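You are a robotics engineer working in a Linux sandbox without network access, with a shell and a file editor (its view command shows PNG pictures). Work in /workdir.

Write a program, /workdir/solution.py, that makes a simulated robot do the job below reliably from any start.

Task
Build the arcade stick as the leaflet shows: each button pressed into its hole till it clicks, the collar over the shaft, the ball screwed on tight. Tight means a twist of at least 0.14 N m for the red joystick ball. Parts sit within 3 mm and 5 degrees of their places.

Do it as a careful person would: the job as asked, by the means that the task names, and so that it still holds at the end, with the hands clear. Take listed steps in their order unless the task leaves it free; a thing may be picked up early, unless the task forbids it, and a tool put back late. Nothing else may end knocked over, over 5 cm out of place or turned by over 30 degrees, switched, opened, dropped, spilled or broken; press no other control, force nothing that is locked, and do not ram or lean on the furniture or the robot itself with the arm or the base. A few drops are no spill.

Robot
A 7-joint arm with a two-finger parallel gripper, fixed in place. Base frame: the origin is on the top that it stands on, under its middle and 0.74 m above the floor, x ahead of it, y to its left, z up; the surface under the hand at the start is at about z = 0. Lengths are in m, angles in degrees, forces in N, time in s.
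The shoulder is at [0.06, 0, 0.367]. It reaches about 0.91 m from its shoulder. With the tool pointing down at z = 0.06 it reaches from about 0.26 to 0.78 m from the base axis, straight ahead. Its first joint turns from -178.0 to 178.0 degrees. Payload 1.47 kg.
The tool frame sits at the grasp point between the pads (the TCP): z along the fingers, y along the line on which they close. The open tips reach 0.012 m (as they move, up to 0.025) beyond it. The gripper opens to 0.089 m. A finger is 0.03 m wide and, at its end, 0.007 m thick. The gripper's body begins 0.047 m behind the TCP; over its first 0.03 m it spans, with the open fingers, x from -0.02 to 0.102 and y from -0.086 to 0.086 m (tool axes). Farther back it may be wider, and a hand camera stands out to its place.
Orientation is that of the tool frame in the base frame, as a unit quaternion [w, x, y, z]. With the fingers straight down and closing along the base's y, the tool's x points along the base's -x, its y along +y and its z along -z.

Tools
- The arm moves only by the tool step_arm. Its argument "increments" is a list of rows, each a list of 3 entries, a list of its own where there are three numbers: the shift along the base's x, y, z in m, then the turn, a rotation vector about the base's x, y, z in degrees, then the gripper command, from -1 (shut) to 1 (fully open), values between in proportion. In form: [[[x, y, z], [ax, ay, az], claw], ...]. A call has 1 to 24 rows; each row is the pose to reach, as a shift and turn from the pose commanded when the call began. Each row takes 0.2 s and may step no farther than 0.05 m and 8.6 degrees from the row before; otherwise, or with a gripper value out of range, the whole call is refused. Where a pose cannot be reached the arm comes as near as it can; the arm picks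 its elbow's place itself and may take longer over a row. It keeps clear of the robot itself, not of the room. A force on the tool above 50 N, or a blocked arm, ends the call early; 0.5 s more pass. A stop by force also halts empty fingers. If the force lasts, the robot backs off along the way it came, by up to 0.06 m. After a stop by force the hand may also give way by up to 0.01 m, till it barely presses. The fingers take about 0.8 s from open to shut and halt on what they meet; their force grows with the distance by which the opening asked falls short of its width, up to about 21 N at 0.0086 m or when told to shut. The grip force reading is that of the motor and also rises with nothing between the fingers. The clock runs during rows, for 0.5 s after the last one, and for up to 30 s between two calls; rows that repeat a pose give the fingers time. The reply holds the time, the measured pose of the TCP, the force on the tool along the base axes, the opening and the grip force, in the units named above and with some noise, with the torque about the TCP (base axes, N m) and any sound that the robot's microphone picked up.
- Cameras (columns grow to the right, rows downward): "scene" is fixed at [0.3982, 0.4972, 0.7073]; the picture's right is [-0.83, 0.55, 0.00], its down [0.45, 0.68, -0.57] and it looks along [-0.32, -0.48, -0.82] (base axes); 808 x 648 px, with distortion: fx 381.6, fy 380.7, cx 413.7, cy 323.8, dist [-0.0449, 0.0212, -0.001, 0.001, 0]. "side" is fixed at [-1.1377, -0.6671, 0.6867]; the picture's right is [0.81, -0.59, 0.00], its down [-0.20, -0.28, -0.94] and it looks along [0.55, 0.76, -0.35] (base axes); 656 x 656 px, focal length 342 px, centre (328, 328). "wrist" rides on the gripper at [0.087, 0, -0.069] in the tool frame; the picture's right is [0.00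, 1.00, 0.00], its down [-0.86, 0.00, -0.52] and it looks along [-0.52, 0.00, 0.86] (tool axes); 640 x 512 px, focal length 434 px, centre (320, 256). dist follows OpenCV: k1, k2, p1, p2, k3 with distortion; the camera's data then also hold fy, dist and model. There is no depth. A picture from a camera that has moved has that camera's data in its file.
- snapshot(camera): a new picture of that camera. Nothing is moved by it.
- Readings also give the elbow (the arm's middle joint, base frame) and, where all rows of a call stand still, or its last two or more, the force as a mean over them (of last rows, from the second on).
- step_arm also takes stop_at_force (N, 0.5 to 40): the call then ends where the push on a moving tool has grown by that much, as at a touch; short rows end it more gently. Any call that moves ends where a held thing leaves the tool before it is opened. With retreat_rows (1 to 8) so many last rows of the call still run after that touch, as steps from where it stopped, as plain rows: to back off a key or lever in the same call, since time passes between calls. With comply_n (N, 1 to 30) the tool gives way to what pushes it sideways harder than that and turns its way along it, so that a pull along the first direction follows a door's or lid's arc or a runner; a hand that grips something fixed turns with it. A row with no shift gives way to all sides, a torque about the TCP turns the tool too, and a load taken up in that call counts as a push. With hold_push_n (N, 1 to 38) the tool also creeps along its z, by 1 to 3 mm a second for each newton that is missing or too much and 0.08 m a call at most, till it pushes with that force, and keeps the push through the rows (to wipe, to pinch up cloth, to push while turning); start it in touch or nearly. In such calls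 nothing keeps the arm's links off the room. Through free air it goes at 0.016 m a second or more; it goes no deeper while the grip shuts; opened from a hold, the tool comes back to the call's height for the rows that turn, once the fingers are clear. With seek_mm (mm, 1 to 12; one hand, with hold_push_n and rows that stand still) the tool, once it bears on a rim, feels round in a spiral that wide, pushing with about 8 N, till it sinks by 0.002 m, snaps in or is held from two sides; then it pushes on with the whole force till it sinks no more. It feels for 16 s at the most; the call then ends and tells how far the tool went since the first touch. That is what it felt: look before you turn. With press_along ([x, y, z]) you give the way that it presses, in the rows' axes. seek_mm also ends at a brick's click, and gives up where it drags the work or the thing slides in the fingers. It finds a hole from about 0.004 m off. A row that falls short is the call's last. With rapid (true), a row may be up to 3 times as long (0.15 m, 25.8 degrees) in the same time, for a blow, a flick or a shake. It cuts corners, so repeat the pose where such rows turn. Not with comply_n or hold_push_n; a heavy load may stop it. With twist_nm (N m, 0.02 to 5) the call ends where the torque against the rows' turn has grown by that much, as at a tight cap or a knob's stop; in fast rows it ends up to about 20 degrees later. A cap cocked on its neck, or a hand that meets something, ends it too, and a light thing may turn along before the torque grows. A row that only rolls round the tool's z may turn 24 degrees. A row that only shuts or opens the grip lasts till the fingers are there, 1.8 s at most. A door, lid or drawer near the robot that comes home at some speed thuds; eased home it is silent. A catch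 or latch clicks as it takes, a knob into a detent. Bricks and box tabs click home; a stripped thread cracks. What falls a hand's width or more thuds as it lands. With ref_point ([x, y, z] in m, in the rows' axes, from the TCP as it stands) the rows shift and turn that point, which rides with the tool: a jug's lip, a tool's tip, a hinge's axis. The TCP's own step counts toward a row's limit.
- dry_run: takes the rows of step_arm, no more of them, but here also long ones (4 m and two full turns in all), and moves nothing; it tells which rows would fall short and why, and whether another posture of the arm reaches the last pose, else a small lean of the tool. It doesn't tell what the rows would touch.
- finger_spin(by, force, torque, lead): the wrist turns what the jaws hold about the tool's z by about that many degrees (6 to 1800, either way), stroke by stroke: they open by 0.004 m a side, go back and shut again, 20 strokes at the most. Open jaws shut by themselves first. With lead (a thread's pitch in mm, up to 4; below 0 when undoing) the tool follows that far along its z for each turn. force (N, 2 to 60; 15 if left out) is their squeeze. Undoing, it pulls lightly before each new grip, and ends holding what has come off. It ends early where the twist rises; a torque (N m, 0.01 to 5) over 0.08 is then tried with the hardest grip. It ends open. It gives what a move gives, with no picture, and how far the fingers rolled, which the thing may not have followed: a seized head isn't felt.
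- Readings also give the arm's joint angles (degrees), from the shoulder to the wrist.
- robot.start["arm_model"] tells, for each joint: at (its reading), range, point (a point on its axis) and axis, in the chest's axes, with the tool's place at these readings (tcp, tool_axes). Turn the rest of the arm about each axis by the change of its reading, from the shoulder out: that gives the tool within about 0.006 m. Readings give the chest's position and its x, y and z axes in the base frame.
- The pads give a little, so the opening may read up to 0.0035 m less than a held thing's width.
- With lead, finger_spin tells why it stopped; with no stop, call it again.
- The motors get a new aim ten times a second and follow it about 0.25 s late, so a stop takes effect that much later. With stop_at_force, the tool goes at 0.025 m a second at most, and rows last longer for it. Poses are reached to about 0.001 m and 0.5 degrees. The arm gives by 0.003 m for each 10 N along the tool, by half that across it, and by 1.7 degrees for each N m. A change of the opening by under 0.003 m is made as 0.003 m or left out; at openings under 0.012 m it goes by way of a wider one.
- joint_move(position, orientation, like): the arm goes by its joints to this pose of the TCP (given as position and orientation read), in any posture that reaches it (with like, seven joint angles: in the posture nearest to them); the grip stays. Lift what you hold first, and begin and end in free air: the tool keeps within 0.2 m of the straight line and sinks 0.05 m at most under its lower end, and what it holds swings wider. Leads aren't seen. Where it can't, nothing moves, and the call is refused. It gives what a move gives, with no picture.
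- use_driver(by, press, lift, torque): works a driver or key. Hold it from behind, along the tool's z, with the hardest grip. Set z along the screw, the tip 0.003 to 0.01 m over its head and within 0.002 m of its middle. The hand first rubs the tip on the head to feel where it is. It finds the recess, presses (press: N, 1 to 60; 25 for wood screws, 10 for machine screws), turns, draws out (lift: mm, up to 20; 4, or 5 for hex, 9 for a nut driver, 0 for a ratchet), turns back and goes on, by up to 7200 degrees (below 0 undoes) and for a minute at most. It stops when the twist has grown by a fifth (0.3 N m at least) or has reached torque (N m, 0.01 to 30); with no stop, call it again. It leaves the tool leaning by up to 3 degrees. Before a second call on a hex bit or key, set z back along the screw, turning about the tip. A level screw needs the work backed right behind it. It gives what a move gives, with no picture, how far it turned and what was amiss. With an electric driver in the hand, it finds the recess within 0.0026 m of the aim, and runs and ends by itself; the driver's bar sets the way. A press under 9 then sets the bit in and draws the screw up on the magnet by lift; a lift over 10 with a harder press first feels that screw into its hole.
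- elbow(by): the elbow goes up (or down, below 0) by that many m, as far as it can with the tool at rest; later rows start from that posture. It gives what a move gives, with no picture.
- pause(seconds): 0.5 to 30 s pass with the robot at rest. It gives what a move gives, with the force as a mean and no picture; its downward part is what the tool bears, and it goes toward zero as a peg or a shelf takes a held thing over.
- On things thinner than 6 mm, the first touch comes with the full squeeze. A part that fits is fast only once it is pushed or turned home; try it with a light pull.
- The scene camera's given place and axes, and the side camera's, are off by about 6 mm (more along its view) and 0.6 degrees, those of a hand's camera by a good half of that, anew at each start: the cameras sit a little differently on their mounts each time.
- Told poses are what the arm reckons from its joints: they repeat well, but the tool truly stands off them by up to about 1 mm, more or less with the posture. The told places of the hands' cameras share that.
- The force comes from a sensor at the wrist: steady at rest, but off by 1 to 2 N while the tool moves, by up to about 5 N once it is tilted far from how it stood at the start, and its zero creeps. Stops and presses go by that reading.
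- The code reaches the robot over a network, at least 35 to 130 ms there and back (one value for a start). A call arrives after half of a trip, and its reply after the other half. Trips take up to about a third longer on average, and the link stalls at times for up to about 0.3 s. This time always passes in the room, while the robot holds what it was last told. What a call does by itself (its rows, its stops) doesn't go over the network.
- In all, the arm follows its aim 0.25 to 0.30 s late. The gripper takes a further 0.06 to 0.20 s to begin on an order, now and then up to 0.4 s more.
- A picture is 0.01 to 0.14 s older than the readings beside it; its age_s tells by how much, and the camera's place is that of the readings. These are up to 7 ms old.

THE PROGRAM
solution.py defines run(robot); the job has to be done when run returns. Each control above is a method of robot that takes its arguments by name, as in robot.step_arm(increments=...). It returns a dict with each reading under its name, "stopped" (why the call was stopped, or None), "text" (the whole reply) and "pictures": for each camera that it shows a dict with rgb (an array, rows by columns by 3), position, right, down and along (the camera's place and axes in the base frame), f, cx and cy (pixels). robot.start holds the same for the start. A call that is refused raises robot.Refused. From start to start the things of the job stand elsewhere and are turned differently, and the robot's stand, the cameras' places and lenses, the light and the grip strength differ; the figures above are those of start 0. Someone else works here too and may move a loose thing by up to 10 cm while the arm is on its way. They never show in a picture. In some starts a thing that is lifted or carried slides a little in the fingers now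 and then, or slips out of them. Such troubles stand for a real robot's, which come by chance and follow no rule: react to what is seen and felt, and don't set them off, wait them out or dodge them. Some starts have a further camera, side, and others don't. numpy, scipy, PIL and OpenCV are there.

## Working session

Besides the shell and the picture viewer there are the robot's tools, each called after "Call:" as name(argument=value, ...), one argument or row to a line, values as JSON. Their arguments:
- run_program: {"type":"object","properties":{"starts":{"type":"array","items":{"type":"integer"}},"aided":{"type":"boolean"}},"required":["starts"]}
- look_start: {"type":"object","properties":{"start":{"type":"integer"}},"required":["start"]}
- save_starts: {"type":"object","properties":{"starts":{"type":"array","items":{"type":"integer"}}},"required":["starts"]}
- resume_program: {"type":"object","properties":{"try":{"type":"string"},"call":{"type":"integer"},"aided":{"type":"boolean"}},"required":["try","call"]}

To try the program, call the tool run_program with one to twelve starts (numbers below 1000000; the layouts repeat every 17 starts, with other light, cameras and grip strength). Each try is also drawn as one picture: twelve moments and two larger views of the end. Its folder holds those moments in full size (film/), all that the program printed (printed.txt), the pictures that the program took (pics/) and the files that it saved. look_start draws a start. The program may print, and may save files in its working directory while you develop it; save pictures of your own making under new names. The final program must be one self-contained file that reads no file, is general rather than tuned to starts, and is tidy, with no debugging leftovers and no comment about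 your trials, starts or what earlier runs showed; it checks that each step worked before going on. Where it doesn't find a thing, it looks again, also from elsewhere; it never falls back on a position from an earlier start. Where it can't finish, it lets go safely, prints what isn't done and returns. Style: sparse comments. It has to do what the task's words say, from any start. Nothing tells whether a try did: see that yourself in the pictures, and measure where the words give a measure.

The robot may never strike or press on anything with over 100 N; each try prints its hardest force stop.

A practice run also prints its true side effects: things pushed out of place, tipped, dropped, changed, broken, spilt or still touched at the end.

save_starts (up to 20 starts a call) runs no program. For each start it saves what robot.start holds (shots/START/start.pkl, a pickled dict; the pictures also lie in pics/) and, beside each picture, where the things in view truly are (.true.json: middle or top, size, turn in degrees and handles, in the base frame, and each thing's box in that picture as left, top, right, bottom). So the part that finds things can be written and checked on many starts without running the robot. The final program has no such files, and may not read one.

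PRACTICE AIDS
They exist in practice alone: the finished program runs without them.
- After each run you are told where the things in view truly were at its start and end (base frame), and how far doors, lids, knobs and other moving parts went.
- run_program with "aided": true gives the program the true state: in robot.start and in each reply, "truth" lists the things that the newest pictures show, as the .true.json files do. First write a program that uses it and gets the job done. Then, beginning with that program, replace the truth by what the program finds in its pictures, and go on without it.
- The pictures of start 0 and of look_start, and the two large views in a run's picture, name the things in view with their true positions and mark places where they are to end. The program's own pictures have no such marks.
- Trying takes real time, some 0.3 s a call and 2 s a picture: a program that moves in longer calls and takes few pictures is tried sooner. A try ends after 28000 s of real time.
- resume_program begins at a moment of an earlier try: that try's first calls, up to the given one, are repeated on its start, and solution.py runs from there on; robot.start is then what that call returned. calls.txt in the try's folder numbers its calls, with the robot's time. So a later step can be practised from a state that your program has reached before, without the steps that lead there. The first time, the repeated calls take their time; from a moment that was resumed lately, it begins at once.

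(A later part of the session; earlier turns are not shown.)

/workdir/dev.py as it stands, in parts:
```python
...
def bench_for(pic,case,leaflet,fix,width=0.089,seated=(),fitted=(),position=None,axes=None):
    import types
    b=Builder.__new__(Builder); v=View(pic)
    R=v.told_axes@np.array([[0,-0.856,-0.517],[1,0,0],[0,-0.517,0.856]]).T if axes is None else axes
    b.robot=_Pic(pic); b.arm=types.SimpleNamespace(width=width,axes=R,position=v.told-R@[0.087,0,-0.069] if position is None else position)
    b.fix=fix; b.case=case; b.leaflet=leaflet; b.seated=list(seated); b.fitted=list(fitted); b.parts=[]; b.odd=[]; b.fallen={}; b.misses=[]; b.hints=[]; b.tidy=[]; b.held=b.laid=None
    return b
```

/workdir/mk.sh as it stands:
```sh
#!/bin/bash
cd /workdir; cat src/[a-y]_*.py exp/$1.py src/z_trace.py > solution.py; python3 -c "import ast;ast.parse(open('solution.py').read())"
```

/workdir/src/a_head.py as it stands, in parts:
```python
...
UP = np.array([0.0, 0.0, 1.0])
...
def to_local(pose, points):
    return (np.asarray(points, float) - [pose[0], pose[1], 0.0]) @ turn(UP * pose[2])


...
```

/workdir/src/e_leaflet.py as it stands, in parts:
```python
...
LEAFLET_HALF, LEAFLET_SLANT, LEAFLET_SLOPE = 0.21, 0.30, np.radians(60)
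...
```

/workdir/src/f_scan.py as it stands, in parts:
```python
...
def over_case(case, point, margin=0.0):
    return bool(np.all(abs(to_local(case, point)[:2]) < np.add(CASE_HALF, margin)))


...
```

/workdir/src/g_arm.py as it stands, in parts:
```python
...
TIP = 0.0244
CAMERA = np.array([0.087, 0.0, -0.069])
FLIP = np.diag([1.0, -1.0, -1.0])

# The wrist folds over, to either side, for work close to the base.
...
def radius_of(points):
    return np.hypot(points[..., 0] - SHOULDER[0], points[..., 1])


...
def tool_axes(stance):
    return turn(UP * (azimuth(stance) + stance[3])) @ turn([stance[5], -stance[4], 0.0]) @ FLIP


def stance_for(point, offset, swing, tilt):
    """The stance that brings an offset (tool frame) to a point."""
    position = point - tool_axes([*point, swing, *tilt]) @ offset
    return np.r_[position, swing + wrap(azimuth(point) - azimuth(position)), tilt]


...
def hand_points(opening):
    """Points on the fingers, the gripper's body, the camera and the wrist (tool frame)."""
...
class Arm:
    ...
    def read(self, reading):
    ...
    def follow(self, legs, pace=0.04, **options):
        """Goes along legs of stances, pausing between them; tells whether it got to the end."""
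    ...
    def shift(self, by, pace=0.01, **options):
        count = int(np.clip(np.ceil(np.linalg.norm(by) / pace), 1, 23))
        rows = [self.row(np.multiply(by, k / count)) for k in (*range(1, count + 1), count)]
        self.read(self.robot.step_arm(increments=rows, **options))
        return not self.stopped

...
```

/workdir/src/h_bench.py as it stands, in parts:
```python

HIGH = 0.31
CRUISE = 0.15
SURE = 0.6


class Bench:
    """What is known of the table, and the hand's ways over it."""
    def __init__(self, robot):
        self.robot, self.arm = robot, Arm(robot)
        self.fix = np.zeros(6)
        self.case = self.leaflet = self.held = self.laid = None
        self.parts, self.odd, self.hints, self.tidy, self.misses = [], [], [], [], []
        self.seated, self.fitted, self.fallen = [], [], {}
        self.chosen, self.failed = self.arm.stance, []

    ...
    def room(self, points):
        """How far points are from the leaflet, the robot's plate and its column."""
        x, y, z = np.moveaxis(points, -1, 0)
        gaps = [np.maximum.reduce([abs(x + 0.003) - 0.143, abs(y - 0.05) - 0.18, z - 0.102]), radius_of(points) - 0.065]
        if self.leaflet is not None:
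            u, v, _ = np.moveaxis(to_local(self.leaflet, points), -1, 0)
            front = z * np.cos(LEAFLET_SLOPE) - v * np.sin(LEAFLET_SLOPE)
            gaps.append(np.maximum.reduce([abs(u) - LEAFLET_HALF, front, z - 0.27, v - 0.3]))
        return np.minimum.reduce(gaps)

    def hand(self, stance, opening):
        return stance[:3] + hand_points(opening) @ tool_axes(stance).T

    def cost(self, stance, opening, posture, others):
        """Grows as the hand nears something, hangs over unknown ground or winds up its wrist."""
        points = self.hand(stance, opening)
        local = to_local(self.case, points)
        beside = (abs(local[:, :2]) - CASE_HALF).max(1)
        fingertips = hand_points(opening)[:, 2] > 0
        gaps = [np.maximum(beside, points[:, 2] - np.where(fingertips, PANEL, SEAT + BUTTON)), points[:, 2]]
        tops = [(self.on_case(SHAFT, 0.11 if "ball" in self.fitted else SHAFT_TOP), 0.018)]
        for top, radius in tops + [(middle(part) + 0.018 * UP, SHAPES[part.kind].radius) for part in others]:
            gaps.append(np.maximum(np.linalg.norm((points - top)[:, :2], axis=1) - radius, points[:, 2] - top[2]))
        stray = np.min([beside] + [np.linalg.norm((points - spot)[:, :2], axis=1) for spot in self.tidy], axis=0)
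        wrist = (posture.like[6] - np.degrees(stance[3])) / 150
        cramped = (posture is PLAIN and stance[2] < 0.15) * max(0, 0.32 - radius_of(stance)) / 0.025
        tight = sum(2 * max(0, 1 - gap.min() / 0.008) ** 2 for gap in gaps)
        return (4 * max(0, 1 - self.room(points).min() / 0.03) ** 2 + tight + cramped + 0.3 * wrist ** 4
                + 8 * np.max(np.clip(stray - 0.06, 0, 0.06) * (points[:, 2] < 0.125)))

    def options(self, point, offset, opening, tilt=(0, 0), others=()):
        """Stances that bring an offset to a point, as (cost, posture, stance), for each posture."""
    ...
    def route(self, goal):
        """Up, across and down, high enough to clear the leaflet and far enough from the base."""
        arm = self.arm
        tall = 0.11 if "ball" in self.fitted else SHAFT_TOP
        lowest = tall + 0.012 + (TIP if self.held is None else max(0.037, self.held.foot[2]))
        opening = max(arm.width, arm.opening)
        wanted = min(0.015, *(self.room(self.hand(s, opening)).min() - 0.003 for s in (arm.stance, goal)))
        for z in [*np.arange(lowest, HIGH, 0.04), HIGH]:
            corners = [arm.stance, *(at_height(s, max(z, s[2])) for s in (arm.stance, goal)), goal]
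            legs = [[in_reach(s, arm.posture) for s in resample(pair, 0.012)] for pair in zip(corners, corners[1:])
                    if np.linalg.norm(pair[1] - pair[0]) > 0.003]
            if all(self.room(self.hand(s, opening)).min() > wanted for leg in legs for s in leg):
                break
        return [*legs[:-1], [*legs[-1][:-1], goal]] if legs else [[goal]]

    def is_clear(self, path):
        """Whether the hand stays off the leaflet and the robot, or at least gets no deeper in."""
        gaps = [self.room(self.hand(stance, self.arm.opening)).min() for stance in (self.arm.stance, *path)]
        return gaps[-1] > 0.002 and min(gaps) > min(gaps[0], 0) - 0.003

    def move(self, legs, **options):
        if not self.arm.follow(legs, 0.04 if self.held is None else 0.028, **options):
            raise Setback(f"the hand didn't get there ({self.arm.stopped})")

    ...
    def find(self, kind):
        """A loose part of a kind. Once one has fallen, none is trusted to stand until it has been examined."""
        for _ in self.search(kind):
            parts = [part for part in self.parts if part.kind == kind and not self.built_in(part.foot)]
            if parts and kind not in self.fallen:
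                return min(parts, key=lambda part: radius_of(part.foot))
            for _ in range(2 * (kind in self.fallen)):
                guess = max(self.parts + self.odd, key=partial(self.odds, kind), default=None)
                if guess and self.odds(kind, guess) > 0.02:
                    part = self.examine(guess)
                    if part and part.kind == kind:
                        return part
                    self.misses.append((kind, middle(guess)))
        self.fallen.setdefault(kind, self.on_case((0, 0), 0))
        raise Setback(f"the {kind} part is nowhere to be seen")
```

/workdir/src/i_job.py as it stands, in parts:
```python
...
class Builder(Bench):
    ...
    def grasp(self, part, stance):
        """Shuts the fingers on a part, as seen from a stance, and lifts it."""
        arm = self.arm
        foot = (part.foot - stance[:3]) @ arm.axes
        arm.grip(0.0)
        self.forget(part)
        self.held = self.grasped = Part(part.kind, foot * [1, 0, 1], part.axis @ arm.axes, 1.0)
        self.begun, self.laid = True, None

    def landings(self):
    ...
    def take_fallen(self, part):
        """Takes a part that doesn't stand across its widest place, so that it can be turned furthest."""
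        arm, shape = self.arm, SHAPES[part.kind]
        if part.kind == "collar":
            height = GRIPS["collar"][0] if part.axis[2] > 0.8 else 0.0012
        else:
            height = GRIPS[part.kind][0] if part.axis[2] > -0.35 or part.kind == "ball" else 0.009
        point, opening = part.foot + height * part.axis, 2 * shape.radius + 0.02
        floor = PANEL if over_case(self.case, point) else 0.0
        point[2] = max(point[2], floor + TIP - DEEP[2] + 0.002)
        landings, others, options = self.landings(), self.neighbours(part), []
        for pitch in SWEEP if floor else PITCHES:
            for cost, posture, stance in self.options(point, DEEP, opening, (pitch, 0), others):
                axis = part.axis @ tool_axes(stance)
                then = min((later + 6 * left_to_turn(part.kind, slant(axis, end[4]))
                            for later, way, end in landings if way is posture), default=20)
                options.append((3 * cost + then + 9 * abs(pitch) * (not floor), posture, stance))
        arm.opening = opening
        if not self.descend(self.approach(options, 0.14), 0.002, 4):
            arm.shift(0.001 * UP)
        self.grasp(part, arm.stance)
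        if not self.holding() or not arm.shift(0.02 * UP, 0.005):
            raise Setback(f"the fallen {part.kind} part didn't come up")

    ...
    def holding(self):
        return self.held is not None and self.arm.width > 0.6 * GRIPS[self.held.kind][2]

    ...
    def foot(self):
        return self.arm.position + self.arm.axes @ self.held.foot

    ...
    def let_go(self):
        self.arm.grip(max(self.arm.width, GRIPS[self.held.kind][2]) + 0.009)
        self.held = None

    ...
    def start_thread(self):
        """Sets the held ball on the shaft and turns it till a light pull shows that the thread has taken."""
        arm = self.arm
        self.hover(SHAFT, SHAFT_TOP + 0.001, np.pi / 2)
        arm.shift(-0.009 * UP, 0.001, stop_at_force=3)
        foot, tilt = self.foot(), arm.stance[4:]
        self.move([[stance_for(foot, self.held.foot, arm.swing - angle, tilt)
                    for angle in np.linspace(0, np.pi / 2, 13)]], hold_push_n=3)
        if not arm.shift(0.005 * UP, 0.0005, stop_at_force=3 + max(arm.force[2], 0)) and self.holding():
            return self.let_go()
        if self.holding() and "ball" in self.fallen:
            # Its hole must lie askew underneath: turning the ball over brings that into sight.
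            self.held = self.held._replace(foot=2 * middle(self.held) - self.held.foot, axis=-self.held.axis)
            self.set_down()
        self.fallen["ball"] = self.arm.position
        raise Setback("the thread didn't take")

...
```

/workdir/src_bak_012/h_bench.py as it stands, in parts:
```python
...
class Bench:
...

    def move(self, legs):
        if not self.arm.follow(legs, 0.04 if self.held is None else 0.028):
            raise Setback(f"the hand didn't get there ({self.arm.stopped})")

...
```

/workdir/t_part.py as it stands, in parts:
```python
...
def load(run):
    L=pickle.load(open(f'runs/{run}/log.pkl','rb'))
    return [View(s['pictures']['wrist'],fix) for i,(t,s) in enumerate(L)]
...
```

View /workdir/v/m.jpg

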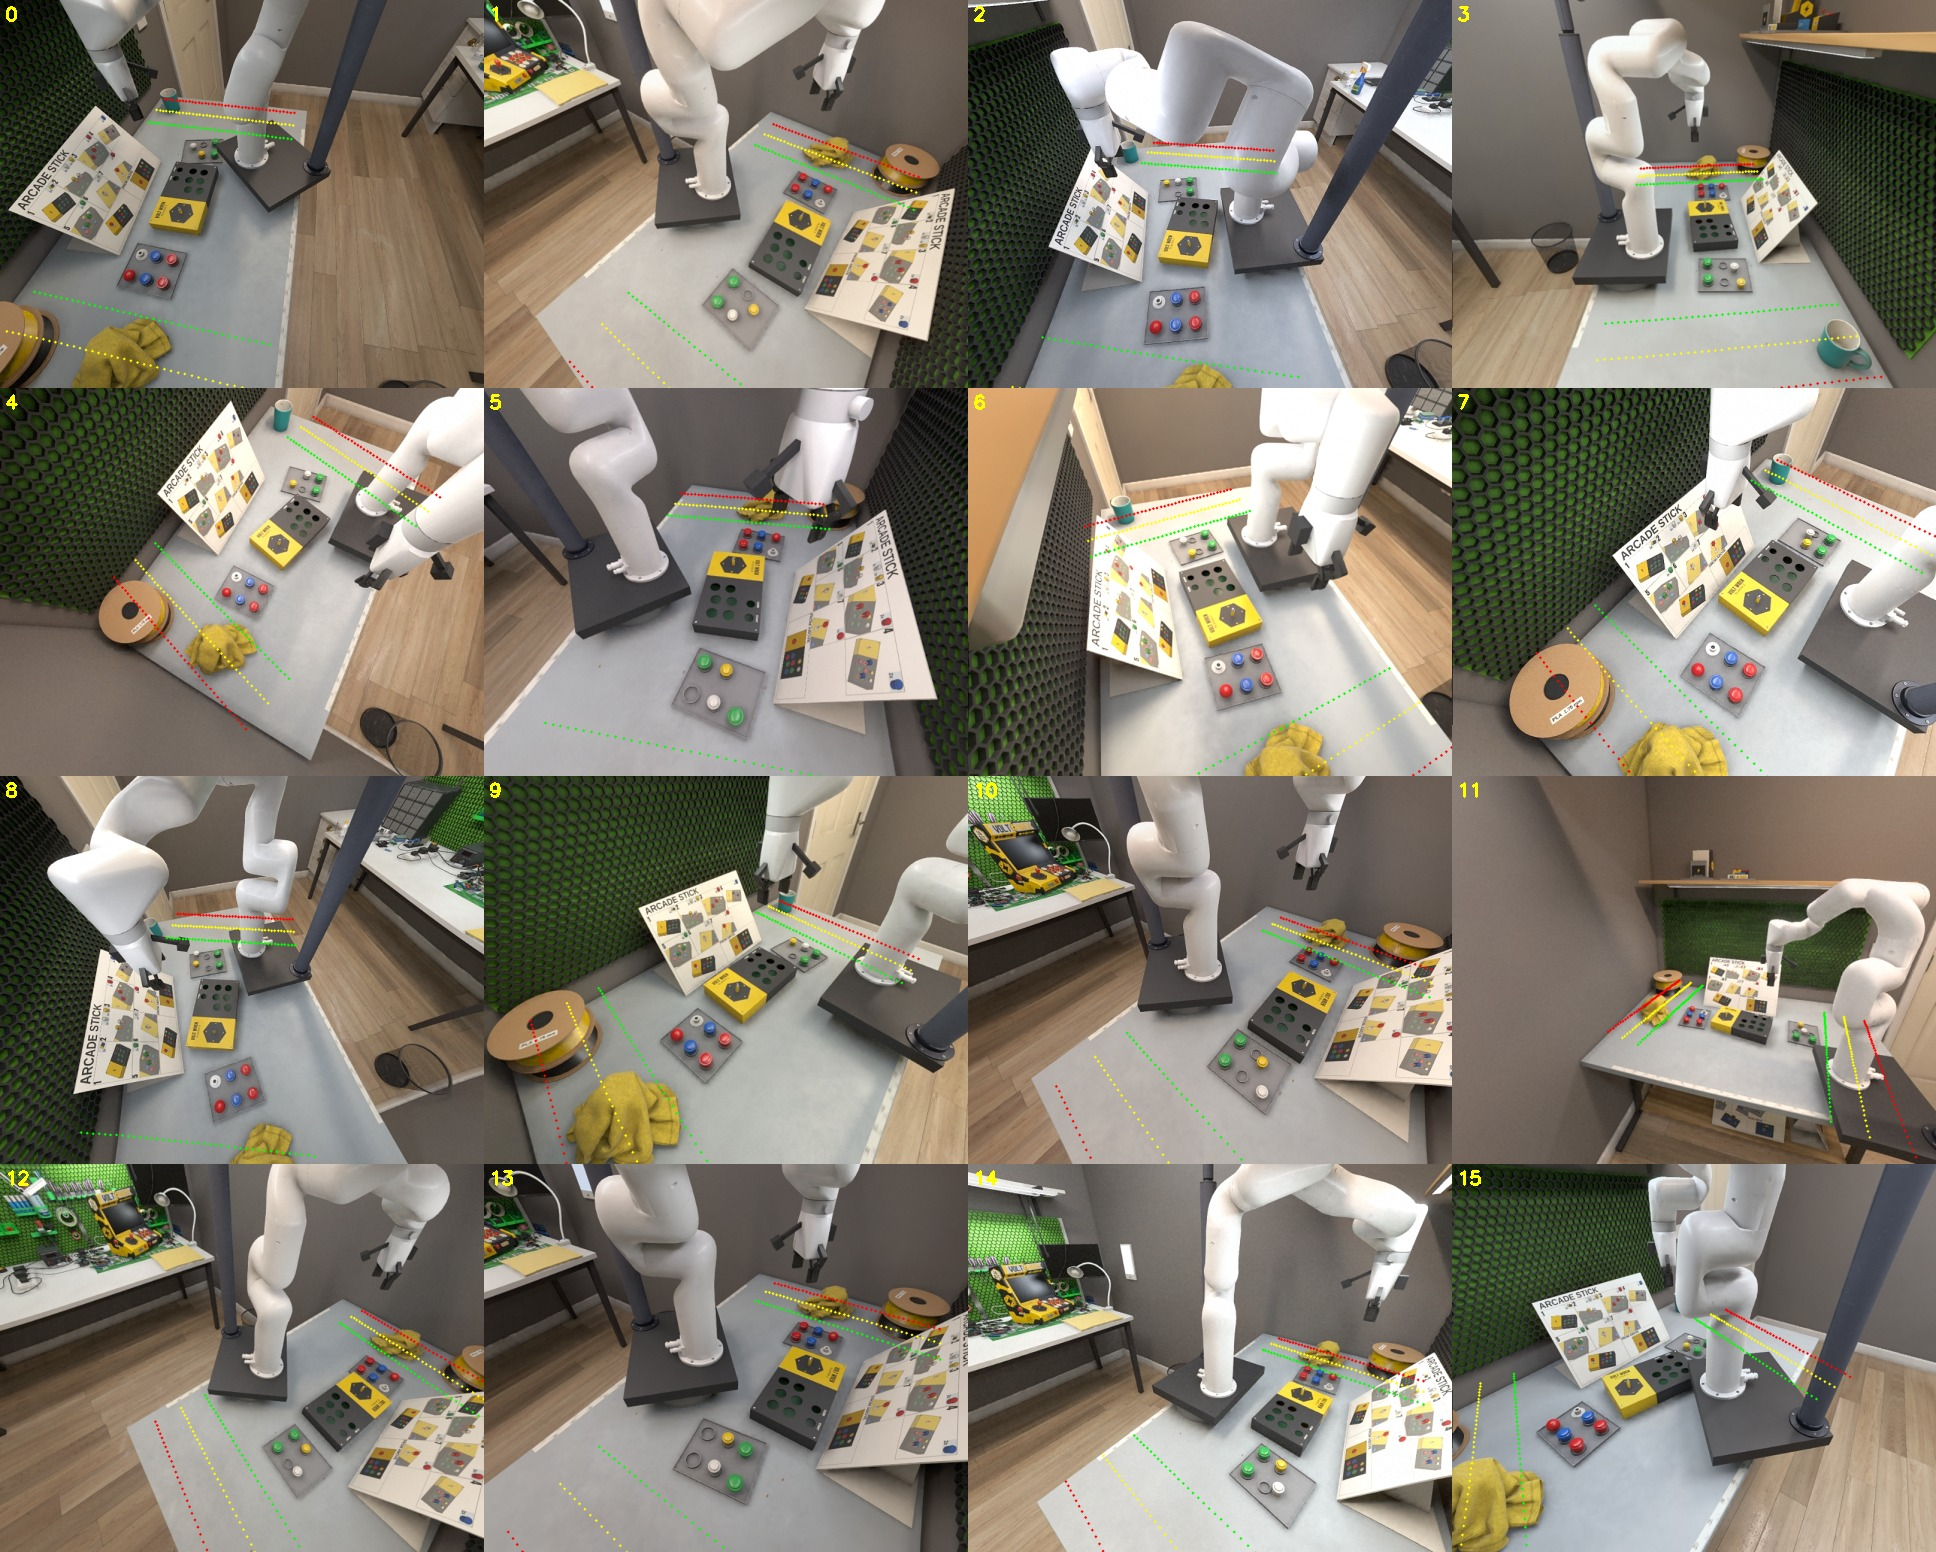

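```bash
cd /workdir && python3 - <<'E'
import re
def sub(f,a,b,n=1):
    s=open(f).read(); assert s.count(a)==n,(f,a,s.count(a)); open(f,'w').write(s.replace(a,b))
g,h,i='src/g_arm.py','src/h_bench.py','src/i_job.py'
sub(g,'CAMERA = np.array([0.087, 0.0, -0.069])\n','CAMERA = np.array([0.087, 0.0, -0.069])\nWRIST, WRIST_RADIUS = np.array([-0.076, 0.0, -0.247]), 0.08\n')
sub(h,'HIGH = 0.31\nCRUISE = 0.15\nSURE = 0.6\n','HIGH = 0.31\nSURE = 0.6\n\n# Walls may stand further than this beside the case and behind the leaflet\'s foot.\nBESIDE, BEHIND = 0.58, 0.2\n')
sub(h,'''"""How far points are from the leaflet, the robot's plate and its column."""''','''"""How far points are from the leaflet, the walls, the robot's plate and its column."""''')
sub(h,'''            gaps.append(np.maximum.reduce([abs(u) - LEAFLET_HALF, front, z - 0.27, v - 0.3]))
''','''            gaps += [np.maximum.reduce([abs(u) - LEAFLET_HALF, front, z - 0.27]), BEHIND - v,
                     BESIDE - abs(to_local(self.case, points)[..., 0])]
''')
sub(h,'''    def cost(self, stance, opening, posture, others):''','''    def clearance(self, stance, opening):
        """The room round the hand and, where a steep pitch brings it low, round the wrist."""
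        gap = self.room(self.hand(stance, opening)).min()
        if abs(stance[4]) < 0.45:
            return gap
        return min(gap, self.room(stance[:3] + tool_axes(stance) @ (WRIST * [np.sign(stance[4]), 0, 1])) - WRIST_RADIUS)

    def strays(self, stance):
        """Whether a stance is low over ground away from the robot, the case and the trays."""
        known = [np.linalg.norm((stance[:3] - spot)[:2]) < 0.08 for spot in self.tidy]
        return stance[2] < 0.16 and not (any(known) or over_case(self.case, stance[:3], 0.12) or radius_of(stance) < 0.3)

    def cost(self, stance, opening, posture, others):''')
sub(h,'1 - self.room(points).min() / 0.03','1 - self.clearance(stance, opening) / 0.03')
sub(h,'self.room(self.hand(s, opening)).min()','self.clearance(s, opening)',2)
sub(h,'self.room(self.hand(stance, self.arm.opening)).min()','self.clearance(stance, self.arm.opening)')
sub(h,'''    def move(self, legs, **options):
        if not self.arm.follow(legs, 0.04 if self.held is None else 0.028, **options):''','''    def move(self, legs):
        guard = {"stop_at_force": 8} if any(self.strays(stance) for leg in legs for stance in leg) else {}
        if not self.arm.follow(legs, 0.04 if self.held is None else 0.028, **guard):''')
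sub(h,'self.case = self.leaflet = self.held = self.laid = None','self.case = self.leaflet = self.held = self.laid = None')
sub(h,'self.parts, self.odd, self.hints, self.tidy, self.misses = [], [], [], [], []','self.parts, self.odd, self.hints, self.tidy, self.misses, self.taken = [], [], [], [], [], []')
sub(h,'guess = max(self.parts + self.odd, key','guess = max(self.parts + self.odd + self.taken, key')
sub(i,'''        self.begun, self.laid = True, None
''','''        self.begun, self.laid, self.taken = True, None, [part._replace(share=0.15)]

    def comes_up(self, height, pace, force):
        """Lifts the hand; tells whether nothing held it back with this force."""
        return self.arm.shift(height * UP, pace, stop_at_force=min(force + max(self.arm.force[2], 0), 40))
''')
sub(i,'''                options.append((3 * cost + then + 9 * abs(pitch) * (not floor), posture, stance))''','''                endwise = 20 * axis[1] ** 2 * (part.kind != "ball")
                options.append((3 * cost + then + endwise + 9 * abs(pitch) * (not floor), posture, stance))''')
sub(i,'''        self.move([[stance_for(foot, self.held.foot, arm.swing - angle, tilt)
                    for angle in np.linspace(0, np.pi / 2, 13)]], hold_push_n=3)
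        if not arm.shift(0.005 * UP, 0.0005, stop_at_force=3 + max(arm.force[2], 0)) and self.holding():''','''        arm.follow([[stance_for(foot, self.held.foot, arm.swing - angle, tilt)
                     for angle in np.linspace(0, np.pi / 2, 13)]], hold_push_n=3)
        if not self.comes_up(0.005, 0.0005, 3) and self.holding():''')
sub(i,'''        arm = self.arm
        arm.shift(0.02 * UP)
        if not self.holding():''','''        arm = self.arm
        if self.holding() and not self.comes_up(0.015, 0.002, 6) and self.holding():
            self.let_go()
        if not self.holding():
            arm.shift(0.03 * UP)''')
E
grep -n "CRUISE" src/*.py; awk 'length>120 {print FILENAME": "$0}' src/[a-y]*.py; grep -n "self.move(" src/*.py; sed -i 's/b.misses=\[\];/b.misses=[]; b.taken=[];/' dev.py; sed -n '/def recover/,/def steps/p' src/i_job.py; grep -n -A14 ">> start_thread" runs/021_start30/trace.txt | tail -5 | cut -c1-200; grep -n -B3 -A6 "hold_push_n': 3" runs/021_start30/trace.txt | cut -c1-220 | tail -24
```

```text
src/h_bench.py:         return stance[2] < 0.16 and not (any(known) or over_case(self.case, stance[:3], 0.12) or radius_of(stance) < 0.3)
src/h_bench.py:131:                self.move(self.route(spot))
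src/h_bench.py:164:                        self.move(legs)
src/i_job.py:41:        self.move([[at_height(stance, min(free, self.arm.position[2]))]])
src/i_job.py:149:            self.move([[stance]])
src/i_job.py:207:                self.move([[at_height(goal, max(goal[2], arm.position[2]))], [goal]][bool(close):])
src/i_job.py:246:        self.move([[stance_for(point, [0, 0, TIP], arm.swing, tilt)]])
src/i_job.py:309:        self.move([[stance]])
    def recover(self, kind, afresh):
        """Gets clear after a setback and takes a new look; to begin afresh, a held part is put down."""
        arm = self.arm
        if self.holding() and not self.comes_up(0.015, 0.002, 6) and self.holding():
            self.let_go()
        if not self.holding():
            arm.shift(0.03 * UP)
            if self.begun:
                self.held, self.fallen[kind] = None, arm.position
            self.inspect(at_height(arm.position, 0.022))
        self.regain_case()
        if self.held is None:
            self.scan(self.look())
        elif afresh:
            self.set_down()

    def steps(self):
1570-      search_case (array([ 315., -137.]), 226, 0.64)
1571-      fit_case (1, array([ 315.4, -137.4]), np.float64(226.26), None, 0.72)
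1572-784 step_ 4  t=1347.4 [366.5 -68.4 119.7] F [-0.4  0.1  0.2] Tz 0.0 w=34.3 J [88, 6, -97, 160, 17, 21, 16]  
1573-785 snap wrist #163
1574->> see_held
1064-      stance [ 358.8 -152.    77.5] [-92.5  60.2   0. ] r=0.335 best cost 13.19 room 0.076
1065-527 step_ 7 {'stop_at_force': 5} t=834.9 [ 358.7 -151.6   85.2] F [-0.4 -0.3 -0.1] Tz 0.04 w=34.3 J [7, 33, -5, 131, -50, 66, 164]  
--
1281-      fit_case (1, array([ 315.7, -137.2]), np.float64(226.3), None, 0.74)
1282-631 step_ 2  t=1035.8 [366.2 -68.  118.6] F [-0.4  0.   0.1] Tz 0.0 w=34.3 J [30, -1, -43, 161, -2, 19, 31]  
1283-632 step_ 10 {'stop_at_force': 3} t=1037.7 [366.  -68.2 114.6] F [ 0.1 -0.2  0.9] Tz 0.01 w=34.3 J [31, 0, -43, 161, 0, 18, 29] stopped in row 6: the force on the tool changed by as much as was asked; the commanded 
1284:633 step_ 14 {'hold_push_n': 3} t=1041.1 [365.9 -68.7 114.5] F [-0.4  0.3  0.7] Tz 0.01 w=34.3 J [29, 0, -41, 160, 0, 19, 120]  
1285-634 step_ 11 {'stop_at_force': np.float64(3.7)} t=1043.9 [365.9 -68.8 119.3] F [-0.1 -0.2  0.1] Tz 0.0 w=34.3 J [28, -1, -41, 160, -3, 20, 122]  
1286->> set_down
1287->> approach 0.14
1288-636 step_ 13  t=1048.7 [ 359.9 -151.7  139.8] F [-0.4  0.1  0.3] Tz 0.05 w=34.3 J [36, 28, -33, 135, -38, 63, 151]  
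1289-      stance [ 358.9 -151.9   77.5] [-92.5  60.2   0. ] r=0.335 best cost 13.27 room 0.077
1290-637 step_ 7 {'stop_at_force': 5} t=1051.7 [ 358.5 -152.2   84.8] F [-0.4  0.1  0.2] Tz 0.06 w=34.3 J [33, 38, -30, 133, -36, 55, 154]  
--
1579-      fit_case (1, array([ 315.6, -137.4]), np.float64(226.3), None, 0.73)
1580-786 step_ 2  t=1349.2 [366.5 -68.4 118.6] F [-0.4 -0.1  0.3] Tz 0.0 w=34.3 J [86, 5, -95, 160, 16, 21, 17]  
1581-787 step_ 10 {'stop_at_force': 3} t=1351.3 [365.8 -67.9 113.7] F [ 1.3 -0.2 -3.9] Tz 0.02 w=34.3 J [73, 3, -83, 160, 12, 19, 20] stopped in row 7: the force on the tool changed by as much as was asked; the commanded
1582:788 step_ 14 {'hold_push_n': 3} t=1354.7 [365.5 -68.7 108.5] F [-7.7  2.8  6.6] Tz 0.04 w=34.0 J [75, 17, -78, 158, 46, 25, 86]  
1583-!! start_thread the hand didn't get there (None)
1584->> recover ball False
1585-789 step_ 3  t=1355.9 [364.7 -69.  124.8] F [ -1.2  -1.7 -13.3] Tz 0.0 w=33.7 J [87, 19, -91, 158, 43, 28, 88]  
1586->> regain_case
1587->> approach 0.19
1588-791 step_ 9  t=1358.8 [ 316.  -136.8  192.1] F [ -0.8   0.3 -13.9] Tz -0.06 w=33.7 J [108, 30, -131, 161, 32, 44, 36]  
```

```bash
cd /workdir && python3 - <<'E'
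def sub(f,a,b,n=1):
    s=open(f).read(); assert s.count(a)==n,(f,a,s.count(a)); open(f,'w').write(s.replace(a,b))
g,h,i='src/g_arm.py','src/h_bench.py','src/i_job.py'
sub(h,'''        known = [np.linalg.norm((stance[:3] - spot)[:2]) < 0.08 for spot in self.tidy]
        return stance[2] < 0.16 and not (any(known) or over_case(self.case, stance[:3], 0.12) or radius_of(stance) < 0.3)
''','''        known = any(np.linalg.norm((stance[:3] - spot)[:2]) < 0.1 for spot in self.tidy)
        return stance[2] < 0.16 and radius_of(stance) > 0.3 and not (known or over_case(self.case, stance[:3], 0.13))
''')
sub(i,'''        return self.arm.shift(height * UP, pace, stop_at_force=min(force + max(self.arm.force[2], 0), 40))
''','''        pressing = float(np.clip(self.arm.force[2], 0, 30))
        return self.arm.shift((height + 0.0003 * pressing) * UP, pace, stop_at_force=force + pressing)
''')
E
awk 'length>120 {print FILENAME": "$0}' src/[a-y]*.py
cat > t_clear2.py <<'E'
# replay: clearance of every logged arm position in the normal runs under the new room model
exec(open('/workdir/lib.py').read())
import re
for d in sorted(glob.glob('runs/018*')+glob.glob('runs/020*')):
    M=pickle.load(open(d+'/meta.pkl','rb'))
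    st=[m['state'] for m in M if m['state'] and m['state']['leaflet'] is not None]
    b=Bench.__new__(Bench); b.leaflet=st[0]['leaflet']; b.case=st[0]['case']
    V=[];X=[]
    for s in st:
        p=s['position']+hand_points(0.05)@s['axes'].T
        V.append(to_local(b.leaflet,p)[:,1].max()); X.append(abs(to_local(b.case,p)[:,0]).max())
    print(d[5:],'v max %.3f  x max %.3f'%(max(V),max(X)))
E
python3 t_clear2.py; ./mk.sh drop4
```

```text
018_start100 v max 0.031  x max 0.388
018_start101 v max -0.024  x max 0.422
018_start102 v max 0.017  x max 0.418
018_start103 v max 0.015  x max 0.380
018_start104 v max 0.028  x max 0.410
018_start105 v max 0.001  x max 0.390
018_start106 v max -0.021  x max 0.464
018_start107 v max 0.001  x max 0.394
018_start108 v max 0.022  x max 0.439
018_start109 v max 0.002  x max 0.414
018_start110 v max 0.028  x max 0.421
018_start111 v max 0.005  x max 0.420
020_start112 v max 0.022  x max 0.420
020_start113 v max 0.016  x max 0.402
020_start114 v max 0.041  x max 0.419
020_start115 v max 0.017  x max 0.423
020_start116 v max -0.023  x max 0.415
020_start117 v max -0.010  x max 0.383
020_start118 v max -0.030  x max 0.419
020_start119 v max 0.017  x max 0.418
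020_start120 v max 0.030  x max 0.409
020_start121 v max 0.039  x max 0.404
020_start122 v max -0.008  x max 0.414
020_start123 v max 0.012  x max 0.459
```

```bash
cd /workdir && sed -i 's/^BESIDE, BEHIND = 0.58, 0.2$/BESIDE, BEHIND = 0.58, 0.17/' src/h_bench.py && ./mk.sh drop4
```

```text
(no output)
```

Call:
run_program(
  starts=[30,33,35,36,17,26,25,12],
  aided=true,
)

```text
start 30: the program ran to its end; ended at 1127 s after 578 calls; force stops 0; side effects: none; picture: runs/022_start30/film.png
truly, at the start (base frame, m): arcade stick case middle [0.316, -0.137, 0.041], turned -134.0 degrees; white dust collar middle [0.477, 0.017, 0.013], turned -135.0 degrees; red joystick ball middle [0.528, 0.068, 0.022], turned -135.0 degrees; large red snap-in button middle [0.45, 0.146, 0.02], turned -135.0 degrees; large blue snap-in button middle [0.438, 0.056, 0.02], turned -135.0 degrees; large green snap-in button middle [0.086, -0.337, 0.02], turned -113.0 degrees; large red snap-in button middle [0.399, 0.095, 0.02], turned -135.0 degrees; large blue snap-in button middle [0.489, 0.107, 0.02], turned -135.0 degrees; large green snap-in button middle [0.125, -0.271, 0.02], turned -34.0 degrees; small yellow snap-in button middle [0.091, -0.236, 0.02], turned -125.0 degrees; small white snap-in button middle [0.049, -0.295, 0.02], turned -125.0 degrees; stick parts tray middle [0.463, 0.081, 0.007], turned -135.0 degrees; yellow t-shirt middle [0.613, 0.26, 0.032], its own corners (two of the hem, then the upper outer ends) [[0.665, 0.319, 0.001], [0.62, 0.262, 0.001], [0.508, 0.295, 0.001], [0.706, 0.244, 0.001]], the middle of its top edge [0.538, 0.216, 0.005], 20% lying open; arcade stick leaflet middle [0.489, -0.266, 0.133], turned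 -137.0 degrees
truly, at the end (base frame, m): arcade stick case middle [0.316, -0.137, 0.041], turned -134.0 degrees; white dust collar middle [0.367, -0.068, 0.057], turned -94.0 degrees; red joystick ball middle [0.366, -0.068, 0.092], turned -75.0 degrees; large red snap-in button middle [0.28, -0.181, 0.042], turned 165.0 degrees; large blue snap-in button middle [0.217, -0.181, 0.042], turned 168.0 degrees; large green snap-in button middle [0.249, -0.211, 0.042], turned -85.0 degrees; large red snap-in button middle [0.272, -0.112, 0.042], turned 177.0 degrees; large blue snap-in button middle [0.304, -0.142, 0.042], turned 175.0 degrees; large green snap-in button middle [0.249, -0.15, 0.042], turned 2.0 degrees; small yellow snap-in button middle [0.318, -0.217, 0.042], turned -3.0 degrees; small white snap-in button middle [0.288, -0.248, 0.042], turned 147.0 degrees; arcade stick leaflet middle [0.489, -0.266, 0.133], turned -137.0 degrees; stick parts tray middle [0.463, 0.081, 0.007], turned -135.0 degrees; button tray middle [0.07, -0.265, 0.006], turned -125.0 degrees
white button: PRACTICE DROP
green button: PRACTICE DROP
collar: PRACTICE DROP
ball: PRACTICE DROP
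done
real 1628 s, cpu 227 s

start 33: the program ran to its end; ended at 702 s after 383 calls; force stops 0; side effects: none; picture: runs/022_start33/film.png
truly, at the start (base frame, m): arcade stick case middle [0.442, 0.017, 0.041], turned -149.0 degrees; white dust collar middle [0.653, 0.123, 0.013], turned -135.0 degrees; red joystick ball middle [0.704, 0.174, 0.022], turned -135.0 degrees; large red snap-in button middle [0.627, 0.252, 0.02], turned -135.0 degrees; large blue snap-in button middle [0.615, 0.162, 0.02], turned -135.0 degrees; large green snap-in button middle [0.252, -0.123, 0.02], turned -135.0 degrees; large red snap-in button middle [0.576, 0.201, 0.02], turned -135.0 degrees; large blue snap-in button middle [0.665, 0.213, 0.02], turned -135.0 degrees; large green snap-in button middle [0.201, -0.174, 0.02], turned -135.0 degrees; small yellow snap-in button middle [0.287, -0.245, 0.02], turned 115.0 degrees; small white snap-in button middle [0.32, -0.189, 0.02], turned 118.0 degrees; arcade stick leaflet middle [0.637, -0.195, 0.133], turned -136.0 degrees; button tray middle [0.265, -0.187, 0.006], turned -135.0 degrees
truly, at the end (base frame, m): arcade stick case middle [0.442, 0.017, 0.041], turned -149.0 degrees; white dust collar middle [0.509, 0.071, 0.057], turned -147.0 degrees; red joystick ball middle [0.508, 0.071, 0.092], turned 83.0 degrees; large red snap-in button middle [0.406, 0.053, 0.042], turned -156.0 degrees; large blue snap-in button middle [0.335, 0.001, 0.042], turned -151.0 degrees; large green snap-in button middle [0.373, 0.022, 0.042], turned -99.0 degrees; large red snap-in button middle [0.396, -0.016, 0.042], turned -161.0 degrees; large blue snap-in button middle [0.429, 0.016, 0.042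], turned -160.0 degrees; large green snap-in button middle [0.358, -0.037, 0.042], turned -60.0 degrees; small yellow snap-in button middle [0.423, -0.06, 0.042], turned 154.0 degrees; small white snap-in button middle [0.386, -0.083, 0.042], turned 143.0 degrees; arcade stick leaflet middle [0.637, -0.195, 0.133], turned -136.0 degrees; stick parts tray middle [0.64, 0.187, 0.007], turned -135.0 degrees; button tray middle [0.265, -0.187, 0.006], turned -135.0 degrees
collar: PRACTICE DROP
ball: PRACTICE DROP
done
real 1023 s, cpu 76 s

start 35: the program ran to its end; ended at 844 s after 520 calls; force stops 1, the hardest at 58 N; side effects: none; picture: runs/022_start35/film.png
truly, at the start (base frame, m): arcade stick case middle [0.299, -0.219, 0.041], turned -130.0 degrees; white dust collar middle [0.465, -0.064, 0.013], turned -133.0 degrees; red joystick ball middle [0.514, -0.012, 0.022], turned -133.0 degrees; large red snap-in button middle [0.435, 0.064, 0.02], turned -133.0 degrees; large blue snap-in button middle [0.425, -0.026, 0.02], turned -133.0 degrees; large green snap-in button middle [0.089, -0.315, 0.02], turned -137.0 degrees; large red snap-in button middle [0.385, 0.012, 0.02], turned -133.0 degrees; large blue snap-in button middle [0.474, 0.026, 0.02], turned -133.0 degrees; large green snap-in button middle [0.036, -0.364, 0.02], turned -137.0 degrees; small yellow snap-in button middle [0.134, -0.399, 0.02], turned -57.0 degrees; small white snap-in button middle [0.074, -0.405, 0.02], turned -137.0 degrees; stick parts tray middle [0.45, 0.0, 0.007], turned -133.0 degrees; yellow t-shirt middle [0.613, 0.189, 0.032], its own corners (two of the hem, then the upper outer ends) [[0.665, 0.248, 0.001], [0.62, 0.191, 0.001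], [0.508, 0.224, 0.001], [0.706, 0.174, 0.001]], the middle of its top edge [0.538, 0.146, 0.005], 20% lying open; yellow filament spool middle [0.835, 0.015, 0.09], turned -150.0 degrees
truly, at the end (base frame, m): arcade stick case middle [0.299, -0.219, 0.041], turned -130.0 degrees; white dust collar middle [0.442, -0.256, 0.058], turned -55.0 degrees; red joystick ball middle [0.566, -0.056, 0.016], turned -72.0 degrees; large red snap-in button middle [0.253, -0.196, 0.042], turned 172.0 degrees; large blue snap-in button middle [0.36, -0.161, 0.064], turned 54.0 degrees; large green snap-in button middle [0.089, -0.315, 0.02], turned -137.0 degrees; large red snap-in button middle [0.421, -0.245, 0.07], turned 76.0 degrees; large blue snap-in button middle [0.301, -0.2, 0.064], turned -12.0 degrees; large green snap-in button middle [0.036, -0.364, 0.02], turned -137.0 degrees; small yellow snap-in button middle [0.306, -0.298, 0.042], turned -29.0 degrees; small white snap-in button middle [0.277, -0.331, 0.042], turned -104.0 degrees; stick parts tray middle [0.376, -0.266, 0.058], turned -47.0 degrees; arcade stick leaflet middle [0.506, -0.348, 0.133], turned -135.0 degrees; button tray middle [0.1, -0.38, 0.006], turned -137.0 degrees
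red button: PRACTICE DROP
red button: the hand didn't get there (stopped in row 21: the held thing left the tool; the commanded pose is now the measured one)
red button: the part can't be lined up
red button: the part can't be lined up
red button: the part can't be lined up
red button: the part can't be lined up
red button: the hand didn't get there (stopped in row 4: the force on the tool passed its limit at 58 N (the readings are from after the stop); the commanded pose is now the measured one)
red button: the red part is nowhere to be seen
red button: the red part is nowhere to be seen
not done: red button, blue button, blue button, green button, green button, collar, ball
real 1453 s, cpu 244 s

start 36: the program ran to its end; ended at 1227 s after 650 calls; force stops 0; side effects: none; picture: runs/022_start36/film.png
truly, at the start (base frame, m): arcade stick case middle [0.265, 0.003, 0.041], turned -103.0 degrees; white dust collar middle [0.374, 0.252, 0.013], turned -91.0 degrees; red joystick ball middle [0.375, 0.324, 0.022], turned -91.0 degrees; large red snap-in button middle [0.265, 0.326, 0.02], turned -91.0 degrees; large blue snap-in button middle [0.319, 0.253, 0.02], turned -91.0 degrees; large green snap-in button middle [0.265, -0.209, 0.02], turned -90.0 degrees; large red snap-in button middle [0.264, 0.254, 0.02], turned -91.0 degrees; large blue snap-in button middle [0.32, 0.325, 0.02], turned -91.0 degrees; large green snap-in button middle [0.265, -0.281, 0.02], turned -90.0 degrees; small yellow snap-in button middle [0.372, -0.275, 0.02], turned 2.0 degrees; small white snap-in button middle [0.32, -0.281, 0.02], turned -90.0 degrees; arcade stick leaflet middle [0.543, -0.022, 0.133], turned -87.0 degrees; button tray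 middle [0.32, -0.245, 0.006], turned -90.0 degrees
truly, at the end (base frame, m): arcade stick case middle [0.265, 0.004, 0.041], turned -103.0 degrees; white dust collar middle [0.273, 0.089, 0.057], turned -99.0 degrees; red joystick ball middle [0.272, 0.089, 0.092], turned -105.0 degrees; large red snap-in button middle [0.213, 0.004, 0.042], turned -117.0 degrees; large blue snap-in button middle [0.201, -0.084, 0.042], turned 137.0 degrees; large green snap-in button middle [0.213, -0.042, 0.042], turned -97.0 degrees; large red snap-in button middle [0.256, -0.052, 0.042], turned 65.0 degrees; large blue snap-in button middle [0.256, -0.006, 0.042], turned 147.0 degrees; large green snap-in button middle [0.244, -0.094, 0.042], turned -47.0 degrees; small yellow snap-in button middle [0.307, -0.063, 0.042], turned 25.0 degrees; small white snap-in button middle [0.297, -0.106, 0.042], turned -69.0 degrees; arcade stick leaflet middle [0.543, -0.022, 0.133], turned -87.0 degrees; button tray middle [0.32, -0.245, 0.006], turned -90.0 degrees; stick parts tray middle [0.319, 0.289, 0.007], turned -91.0 degrees
red button: PRACTICE DROP
blue button: PRACTICE DROP
green button: PRACTICE DROP
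collar: PRACTICE DROP
ball: PRACTICE DROP
done
real 1779 s, cpu 227 s

start 17: the program ran to its end; ended at 1618 s after 831 calls; force stops 0; side effects: none; picture: runs/022_start17/film.png
truly, at the start (base frame, m): arcade stick case middle [0.327, -0.028, 0.041], turned -133.0 degrees; white dust collar middle [0.547, 0.088, 0.013], turned -135.0 degrees; red joystick ball middle [0.598, 0.138, 0.022], turned -135.0 degrees; large red snap-in button middle [0.52, 0.216, 0.02], turned -135.0 degrees; large blue snap-in button middle [0.508, 0.126, 0.02], turned -135.0 degrees; large green snap-in button middle [0.137, -0.165, 0.02], turned -122.0 degrees; large red snap-in button middle [0.47, 0.165, 0.02], turned -135.0 degrees; large blue snap-in button middle [0.559, 0.177, 0.02], turned -135.0 degrees; large green snap-in button middle [0.098, -0.225, 0.02], turned -122.0 degrees; small yellow snap-in button middle [0.183, -0.194, 0.02], turned -122.0 degrees; small white snap-in button middle [0.191, -0.257, 0.02], turned 84.0 degrees; arcade stick leaflet middle [0.55, -0.174, 0.133], turned -130.0 degrees
truly, at the end (base frame, m): arcade stick case middle [0.335, 0.0, 0.041], turned -131.0 degrees; white dust collar middle [0.547, 0.088, 0.013], turned -135.0 degrees; red joystick ball middle [0.598, 0.138, 0.022], turned -135.0 degrees; large red snap-in button middle [0.302, -0.045, 0.042], turned -144.0 degrees; large blue snap-in button middle [0.238, -0.049, 0.042], turned -173.0 degrees; large green snap-in button middle [0.268, -0.017, 0.042], turned -122.0 degrees; large red snap-in button middle [0.289, 0.023, 0.042], turned 74.0 degrees; large blue snap-in button middle [0.323, -0.006, 0.042], turned -40.0 degrees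; large green snap-in button middle [0.372, -0.032, 0.081], turned -146.0 degrees; small yellow snap-in button middle [0.341, -0.079, 0.042], turned -96.0 degrees; small white snap-in button middle [0.312, -0.113, 0.042], turned 118.0 degrees; button tray middle [0.335, -0.026, 0.063], turned -11.0 degrees; arcade stick leaflet middle [0.55, -0.174, 0.133], turned -130.0 degrees; stick parts tray middle [0.534, 0.152, 0.007], turned -135.0 degrees
red button: PRACTICE DROP
red button: PRACTICE DROP
blue button: PRACTICE DROP
green button: PRACTICE DROP
green button: the hand didn't get there (stopped in row 5: the held thing left the tool; the commanded pose is now the measured one)
green button: the hand didn't get there (stopped in row 2: the force on the tool changed by as much as was asked; the commanded pose now lies on the row's line, as far along as the tool got)
green button: the case is nowhere to be seen
green button: the green part won't stand
green button: the case was out of sight
green button: the case is nowhere to be seen
green button: the case is nowhere to be seen
not done: green button, collar, ball
real 2222 s, cpu 377 s

start 26: the program ran to its end; ended at 1168 s after 605 calls; force stops 0; side effects: none; picture: runs/022_start26/film.png
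truly, at the start (base frame, m): arcade stick case middle [0.356, 0.23, 0.041], turned -91.0 degrees; white dust collar middle [0.378, 0.455, 0.013], turned -86.0 degrees; red joystick ball middle [0.374, 0.527, 0.022], turned -86.0 degrees; large red snap-in button middle [0.264, 0.52, 0.02], turned -86.0 degrees; large blue snap-in button middle [0.323, 0.452, 0.02], turned -86.0 degrees; large green snap-in button middle [0.28, 0.012, 0.02], turned -100.0 degrees; large red snap-in button middle [0.268, 0.448, 0.02], turned -86.0 degrees; large blue snap-in button middle [0.319, 0.523, 0.02], turned -86.0 degrees; large green snap-in button middle [0.268, -0.059, 0.02], turned -100.0 degrees; small yellow snap-in button middle [0.377, -0.065, 0.02], turned -31.0 degrees; small white snap-in button middle [0.322, -0.069, 0.02], turned -100.0 degrees; button tray middle [0.328, -0.033, 0.006], turned -100.0 degrees; arcade stick leaflet middle [0.582, 0.209, 0.133], turned -88.0 degrees; mug middle [0.59, -0.33, 0.048], turned -50.0 degrees
truly, at the end (base frame, m): arcade stick case middle [0.356, 0.231, 0.041], turned -91.0 degrees; white dust collar middle [0.345, 0.315, 0.057], turned -70.0 degrees; red joystick ball middle [0.345, 0.316, 0.092], turned 54.0 degrees; large red snap-in button middle [0.358, 0.175, 0.042], turned -123.0 degrees; large blue snap-in button middle [0.311, 0.132, 0.042], turned -120.0 degrees; large green snap-in button middle [0.314, 0.175, 0.042], turned -71.0 degrees; large red snap-in button middle [0.305, 0.22, 0.042], turned -114.0 degrees; large blue snap-in button middle [0.349, 0.219, 0.042], turned -105.0 degrees; large green snap-in button middle [0.355, 0.131, 0.042], turned -22.0 degrees; small yellow snap-in button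 middle [0.41, 0.173, 0.042], turned 11.0 degrees; small white snap-in button middle [0.409, 0.129, 0.042], turned -57.0 degrees; arcade stick leaflet middle [0.582, 0.209, 0.133], turned -88.0 degrees; stick parts tray middle [0.321, 0.488, 0.007], turned -87.0 degrees; button tray middle [0.328, -0.033, 0.006], turned -100.0 degrees
green button: PRACTICE DROP
collar: PRACTICE DROP
ball: PRACTICE DROP
ball: the thread didn't take
ball: the thread didn't take
done
real 1672 s, cpu 165 s

start 25: the program ran to its end; ended at 804 s after 440 calls; force stops 0; side effects: none; picture: runs/022_start25/film.png
truly, at the start (base frame, m): arcade stick case middle [0.279, 0.23, 0.041], turned -109.0 degrees; white dust collar middle [0.328, 0.468, 0.013], turned -87.0 degrees; red joystick ball middle [0.325, 0.54, 0.022], turned -87.0 degrees; large red snap-in button middle [0.215, 0.534, 0.02], turned -87.0 degrees; large blue snap-in button middle [0.274, 0.465, 0.02], turned -87.0 degrees; large green snap-in button middle [0.221, -0.001, 0.02], turned -93.0 degrees; large red snap-in button middle [0.219, 0.462, 0.02], turned -87.0 degrees; large blue snap-in button middle [0.27, 0.537, 0.02], turned -87.0 degrees; large green snap-in button middle [0.217, -0.073, 0.02], turned -93.0 degrees; small yellow snap-in button middle [0.328, -0.037, 0.02], turned 137.0 degrees; small white snap-in button middle [0.319, -0.099, 0.02], turned 96.0 degrees; arcade stick leaflet middle [0.536, 0.208, 0.133], turned -88.0 degrees; stick parts tray middle [0.272, 0.501, 0.007], turned -87.0 degrees
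truly, at the end (base frame, m): arcade stick case middle [0.279, 0.231, 0.041], turned -109.0 degrees; white dust collar middle [0.295, 0.315, 0.057], turned 152.0 degrees; red joystick ball middle [0.295, 0.315, 0.092], turned -57.0 degrees; large red snap-in button middle [0.228, 0.235, 0.042], turned -109.0 degrees; large blue snap-in button middle [0.207, 0.15, 0.042], turned -81.0 degrees; large green snap-in button middle [0.249, 0.135, 0.042], turned -16.0 degrees; large red snap-in button middle [0.265, 0.176, 0.042], turned -124.0 degrees; large blue snap-in button middle [0.269, 0.221, 0.042], turned -120.0 degrees; large green snap-in button middle [0.223, 0.191, 0.042], turned -137.0 degrees; small yellow snap-in button middle [0.314, 0.16, 0.042], turned 179.0 degrees; small white snap-in button middle [0.3, 0.118, 0.042], turned 148.0 degrees; arcade stick leaflet middle [0.536, 0.208, 0.133], turned -88.0 degrees; stick parts tray middle [0.272, 0.501, 0.007], turned -87.0 degrees; button tray middle [0.274, -0.041, 0.006], turned -93.0 degrees
green button: PRACTICE DROP
collar: PRACTICE DROP
ball: PRACTICE DROP
done
real 1197 s, cpu 109 s

start 12: the program ran to its end; ended at 1476 s after 778 calls; force stops 0; side effects: none; picture: runs/022_start12/film.png
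truly, at the start (base frame, m): arcade stick case middle [0.364, -0.107, 0.041], turned -139.0 degrees; white dust collar middle [0.541, 0.009, 0.013], turned -135.0 degrees; red joystick ball middle [0.592, 0.06, 0.022], turned -135.0 degrees; large red snap-in button middle [0.514, 0.137, 0.02], turned -135.0 degrees; large blue snap-in button middle [0.502, 0.048, 0.02], turned -135.0 degrees; large green snap-in button middle [0.171, -0.226, 0.02], turned -140.0 degrees; large red snap-in button middle [0.463, 0.086, 0.02], turned -135.0 degrees; large blue snap-in button middle [0.553, 0.099, 0.02], turned -135.0 degrees; large green snap-in button middle [0.116, -0.272, 0.02], turned -140.0 degrees; small yellow snap-in button middle [0.206, -0.268, 0.02], turned -140.0 degrees; small white snap-in button middle [0.176, -0.338, 0.02], turned 123.0 degrees; yellow t-shirt middle [0.683, 0.26, 0.032], its own corners (two of the hem, then the upper outer ends) [[0.736, 0.319, 0.001], [0.691, 0.262, 0.001], [0.579, 0.295, 0.001], [0.776, 0.244, 0.001]], the middle of its top edge [0.608, 0.216, 0.005], 20% lying open; stick parts tray middle [0.528, 0.073, 0.007], turned -135.0 degrees
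truly, at the end (base frame, m): arcade stick case middle [0.364, -0.107, 0.041], turned -139.0 degrees; white dust collar middle [0.421, -0.042, 0.057], turned -108.0 degrees; red joystick ball middle [0.421, -0.042, 0.092], turned 132.0 degrees; large red snap-in button middle [0.324, -0.146, 0.042], turned -174.0 degrees; large blue snap-in button middle [0.261, -0.14, 0.042], turned -174.0 degrees; large green snap-in button middle [0.296, -0.113, 0.042], turned -106.0 degrees; large red snap-in button middle [0.323, -0.077, 0.042], turned -119.0 degrees; large blue snap-in button middle [0.351, -0.11, 0.042], turned 38.0 degrees; large green snap-in button middle [0.29, -0.173, 0.042], turned -137.0 degrees; small yellow snap-in button middle [0.358, -0.186, 0.042], turned -102.0 degrees; small white snap-in button middle [0.325, -0.214, 0.042], turned 135.0 degrees; arcade stick leaflet middle [0.536, -0.262, 0.133], turned -130.0 degrees; stick parts tray middle [0.528, 0.073, 0.007], turned -135.0 degrees; button tray middle [0.179, -0.291, 0.006], turned -140.0 degrees
red button: the hand didn't get there (stopped in row 13: the held thing left the tool; the commanded pose is now the measured one)
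blue button: PRACTICE DROP
green button: PRACTICE DROP
green button: PRACTICE DROP
collar: PRACTICE DROP
ball: PRACTICE DROP
done
real 2129 s, cpu 363 s
```

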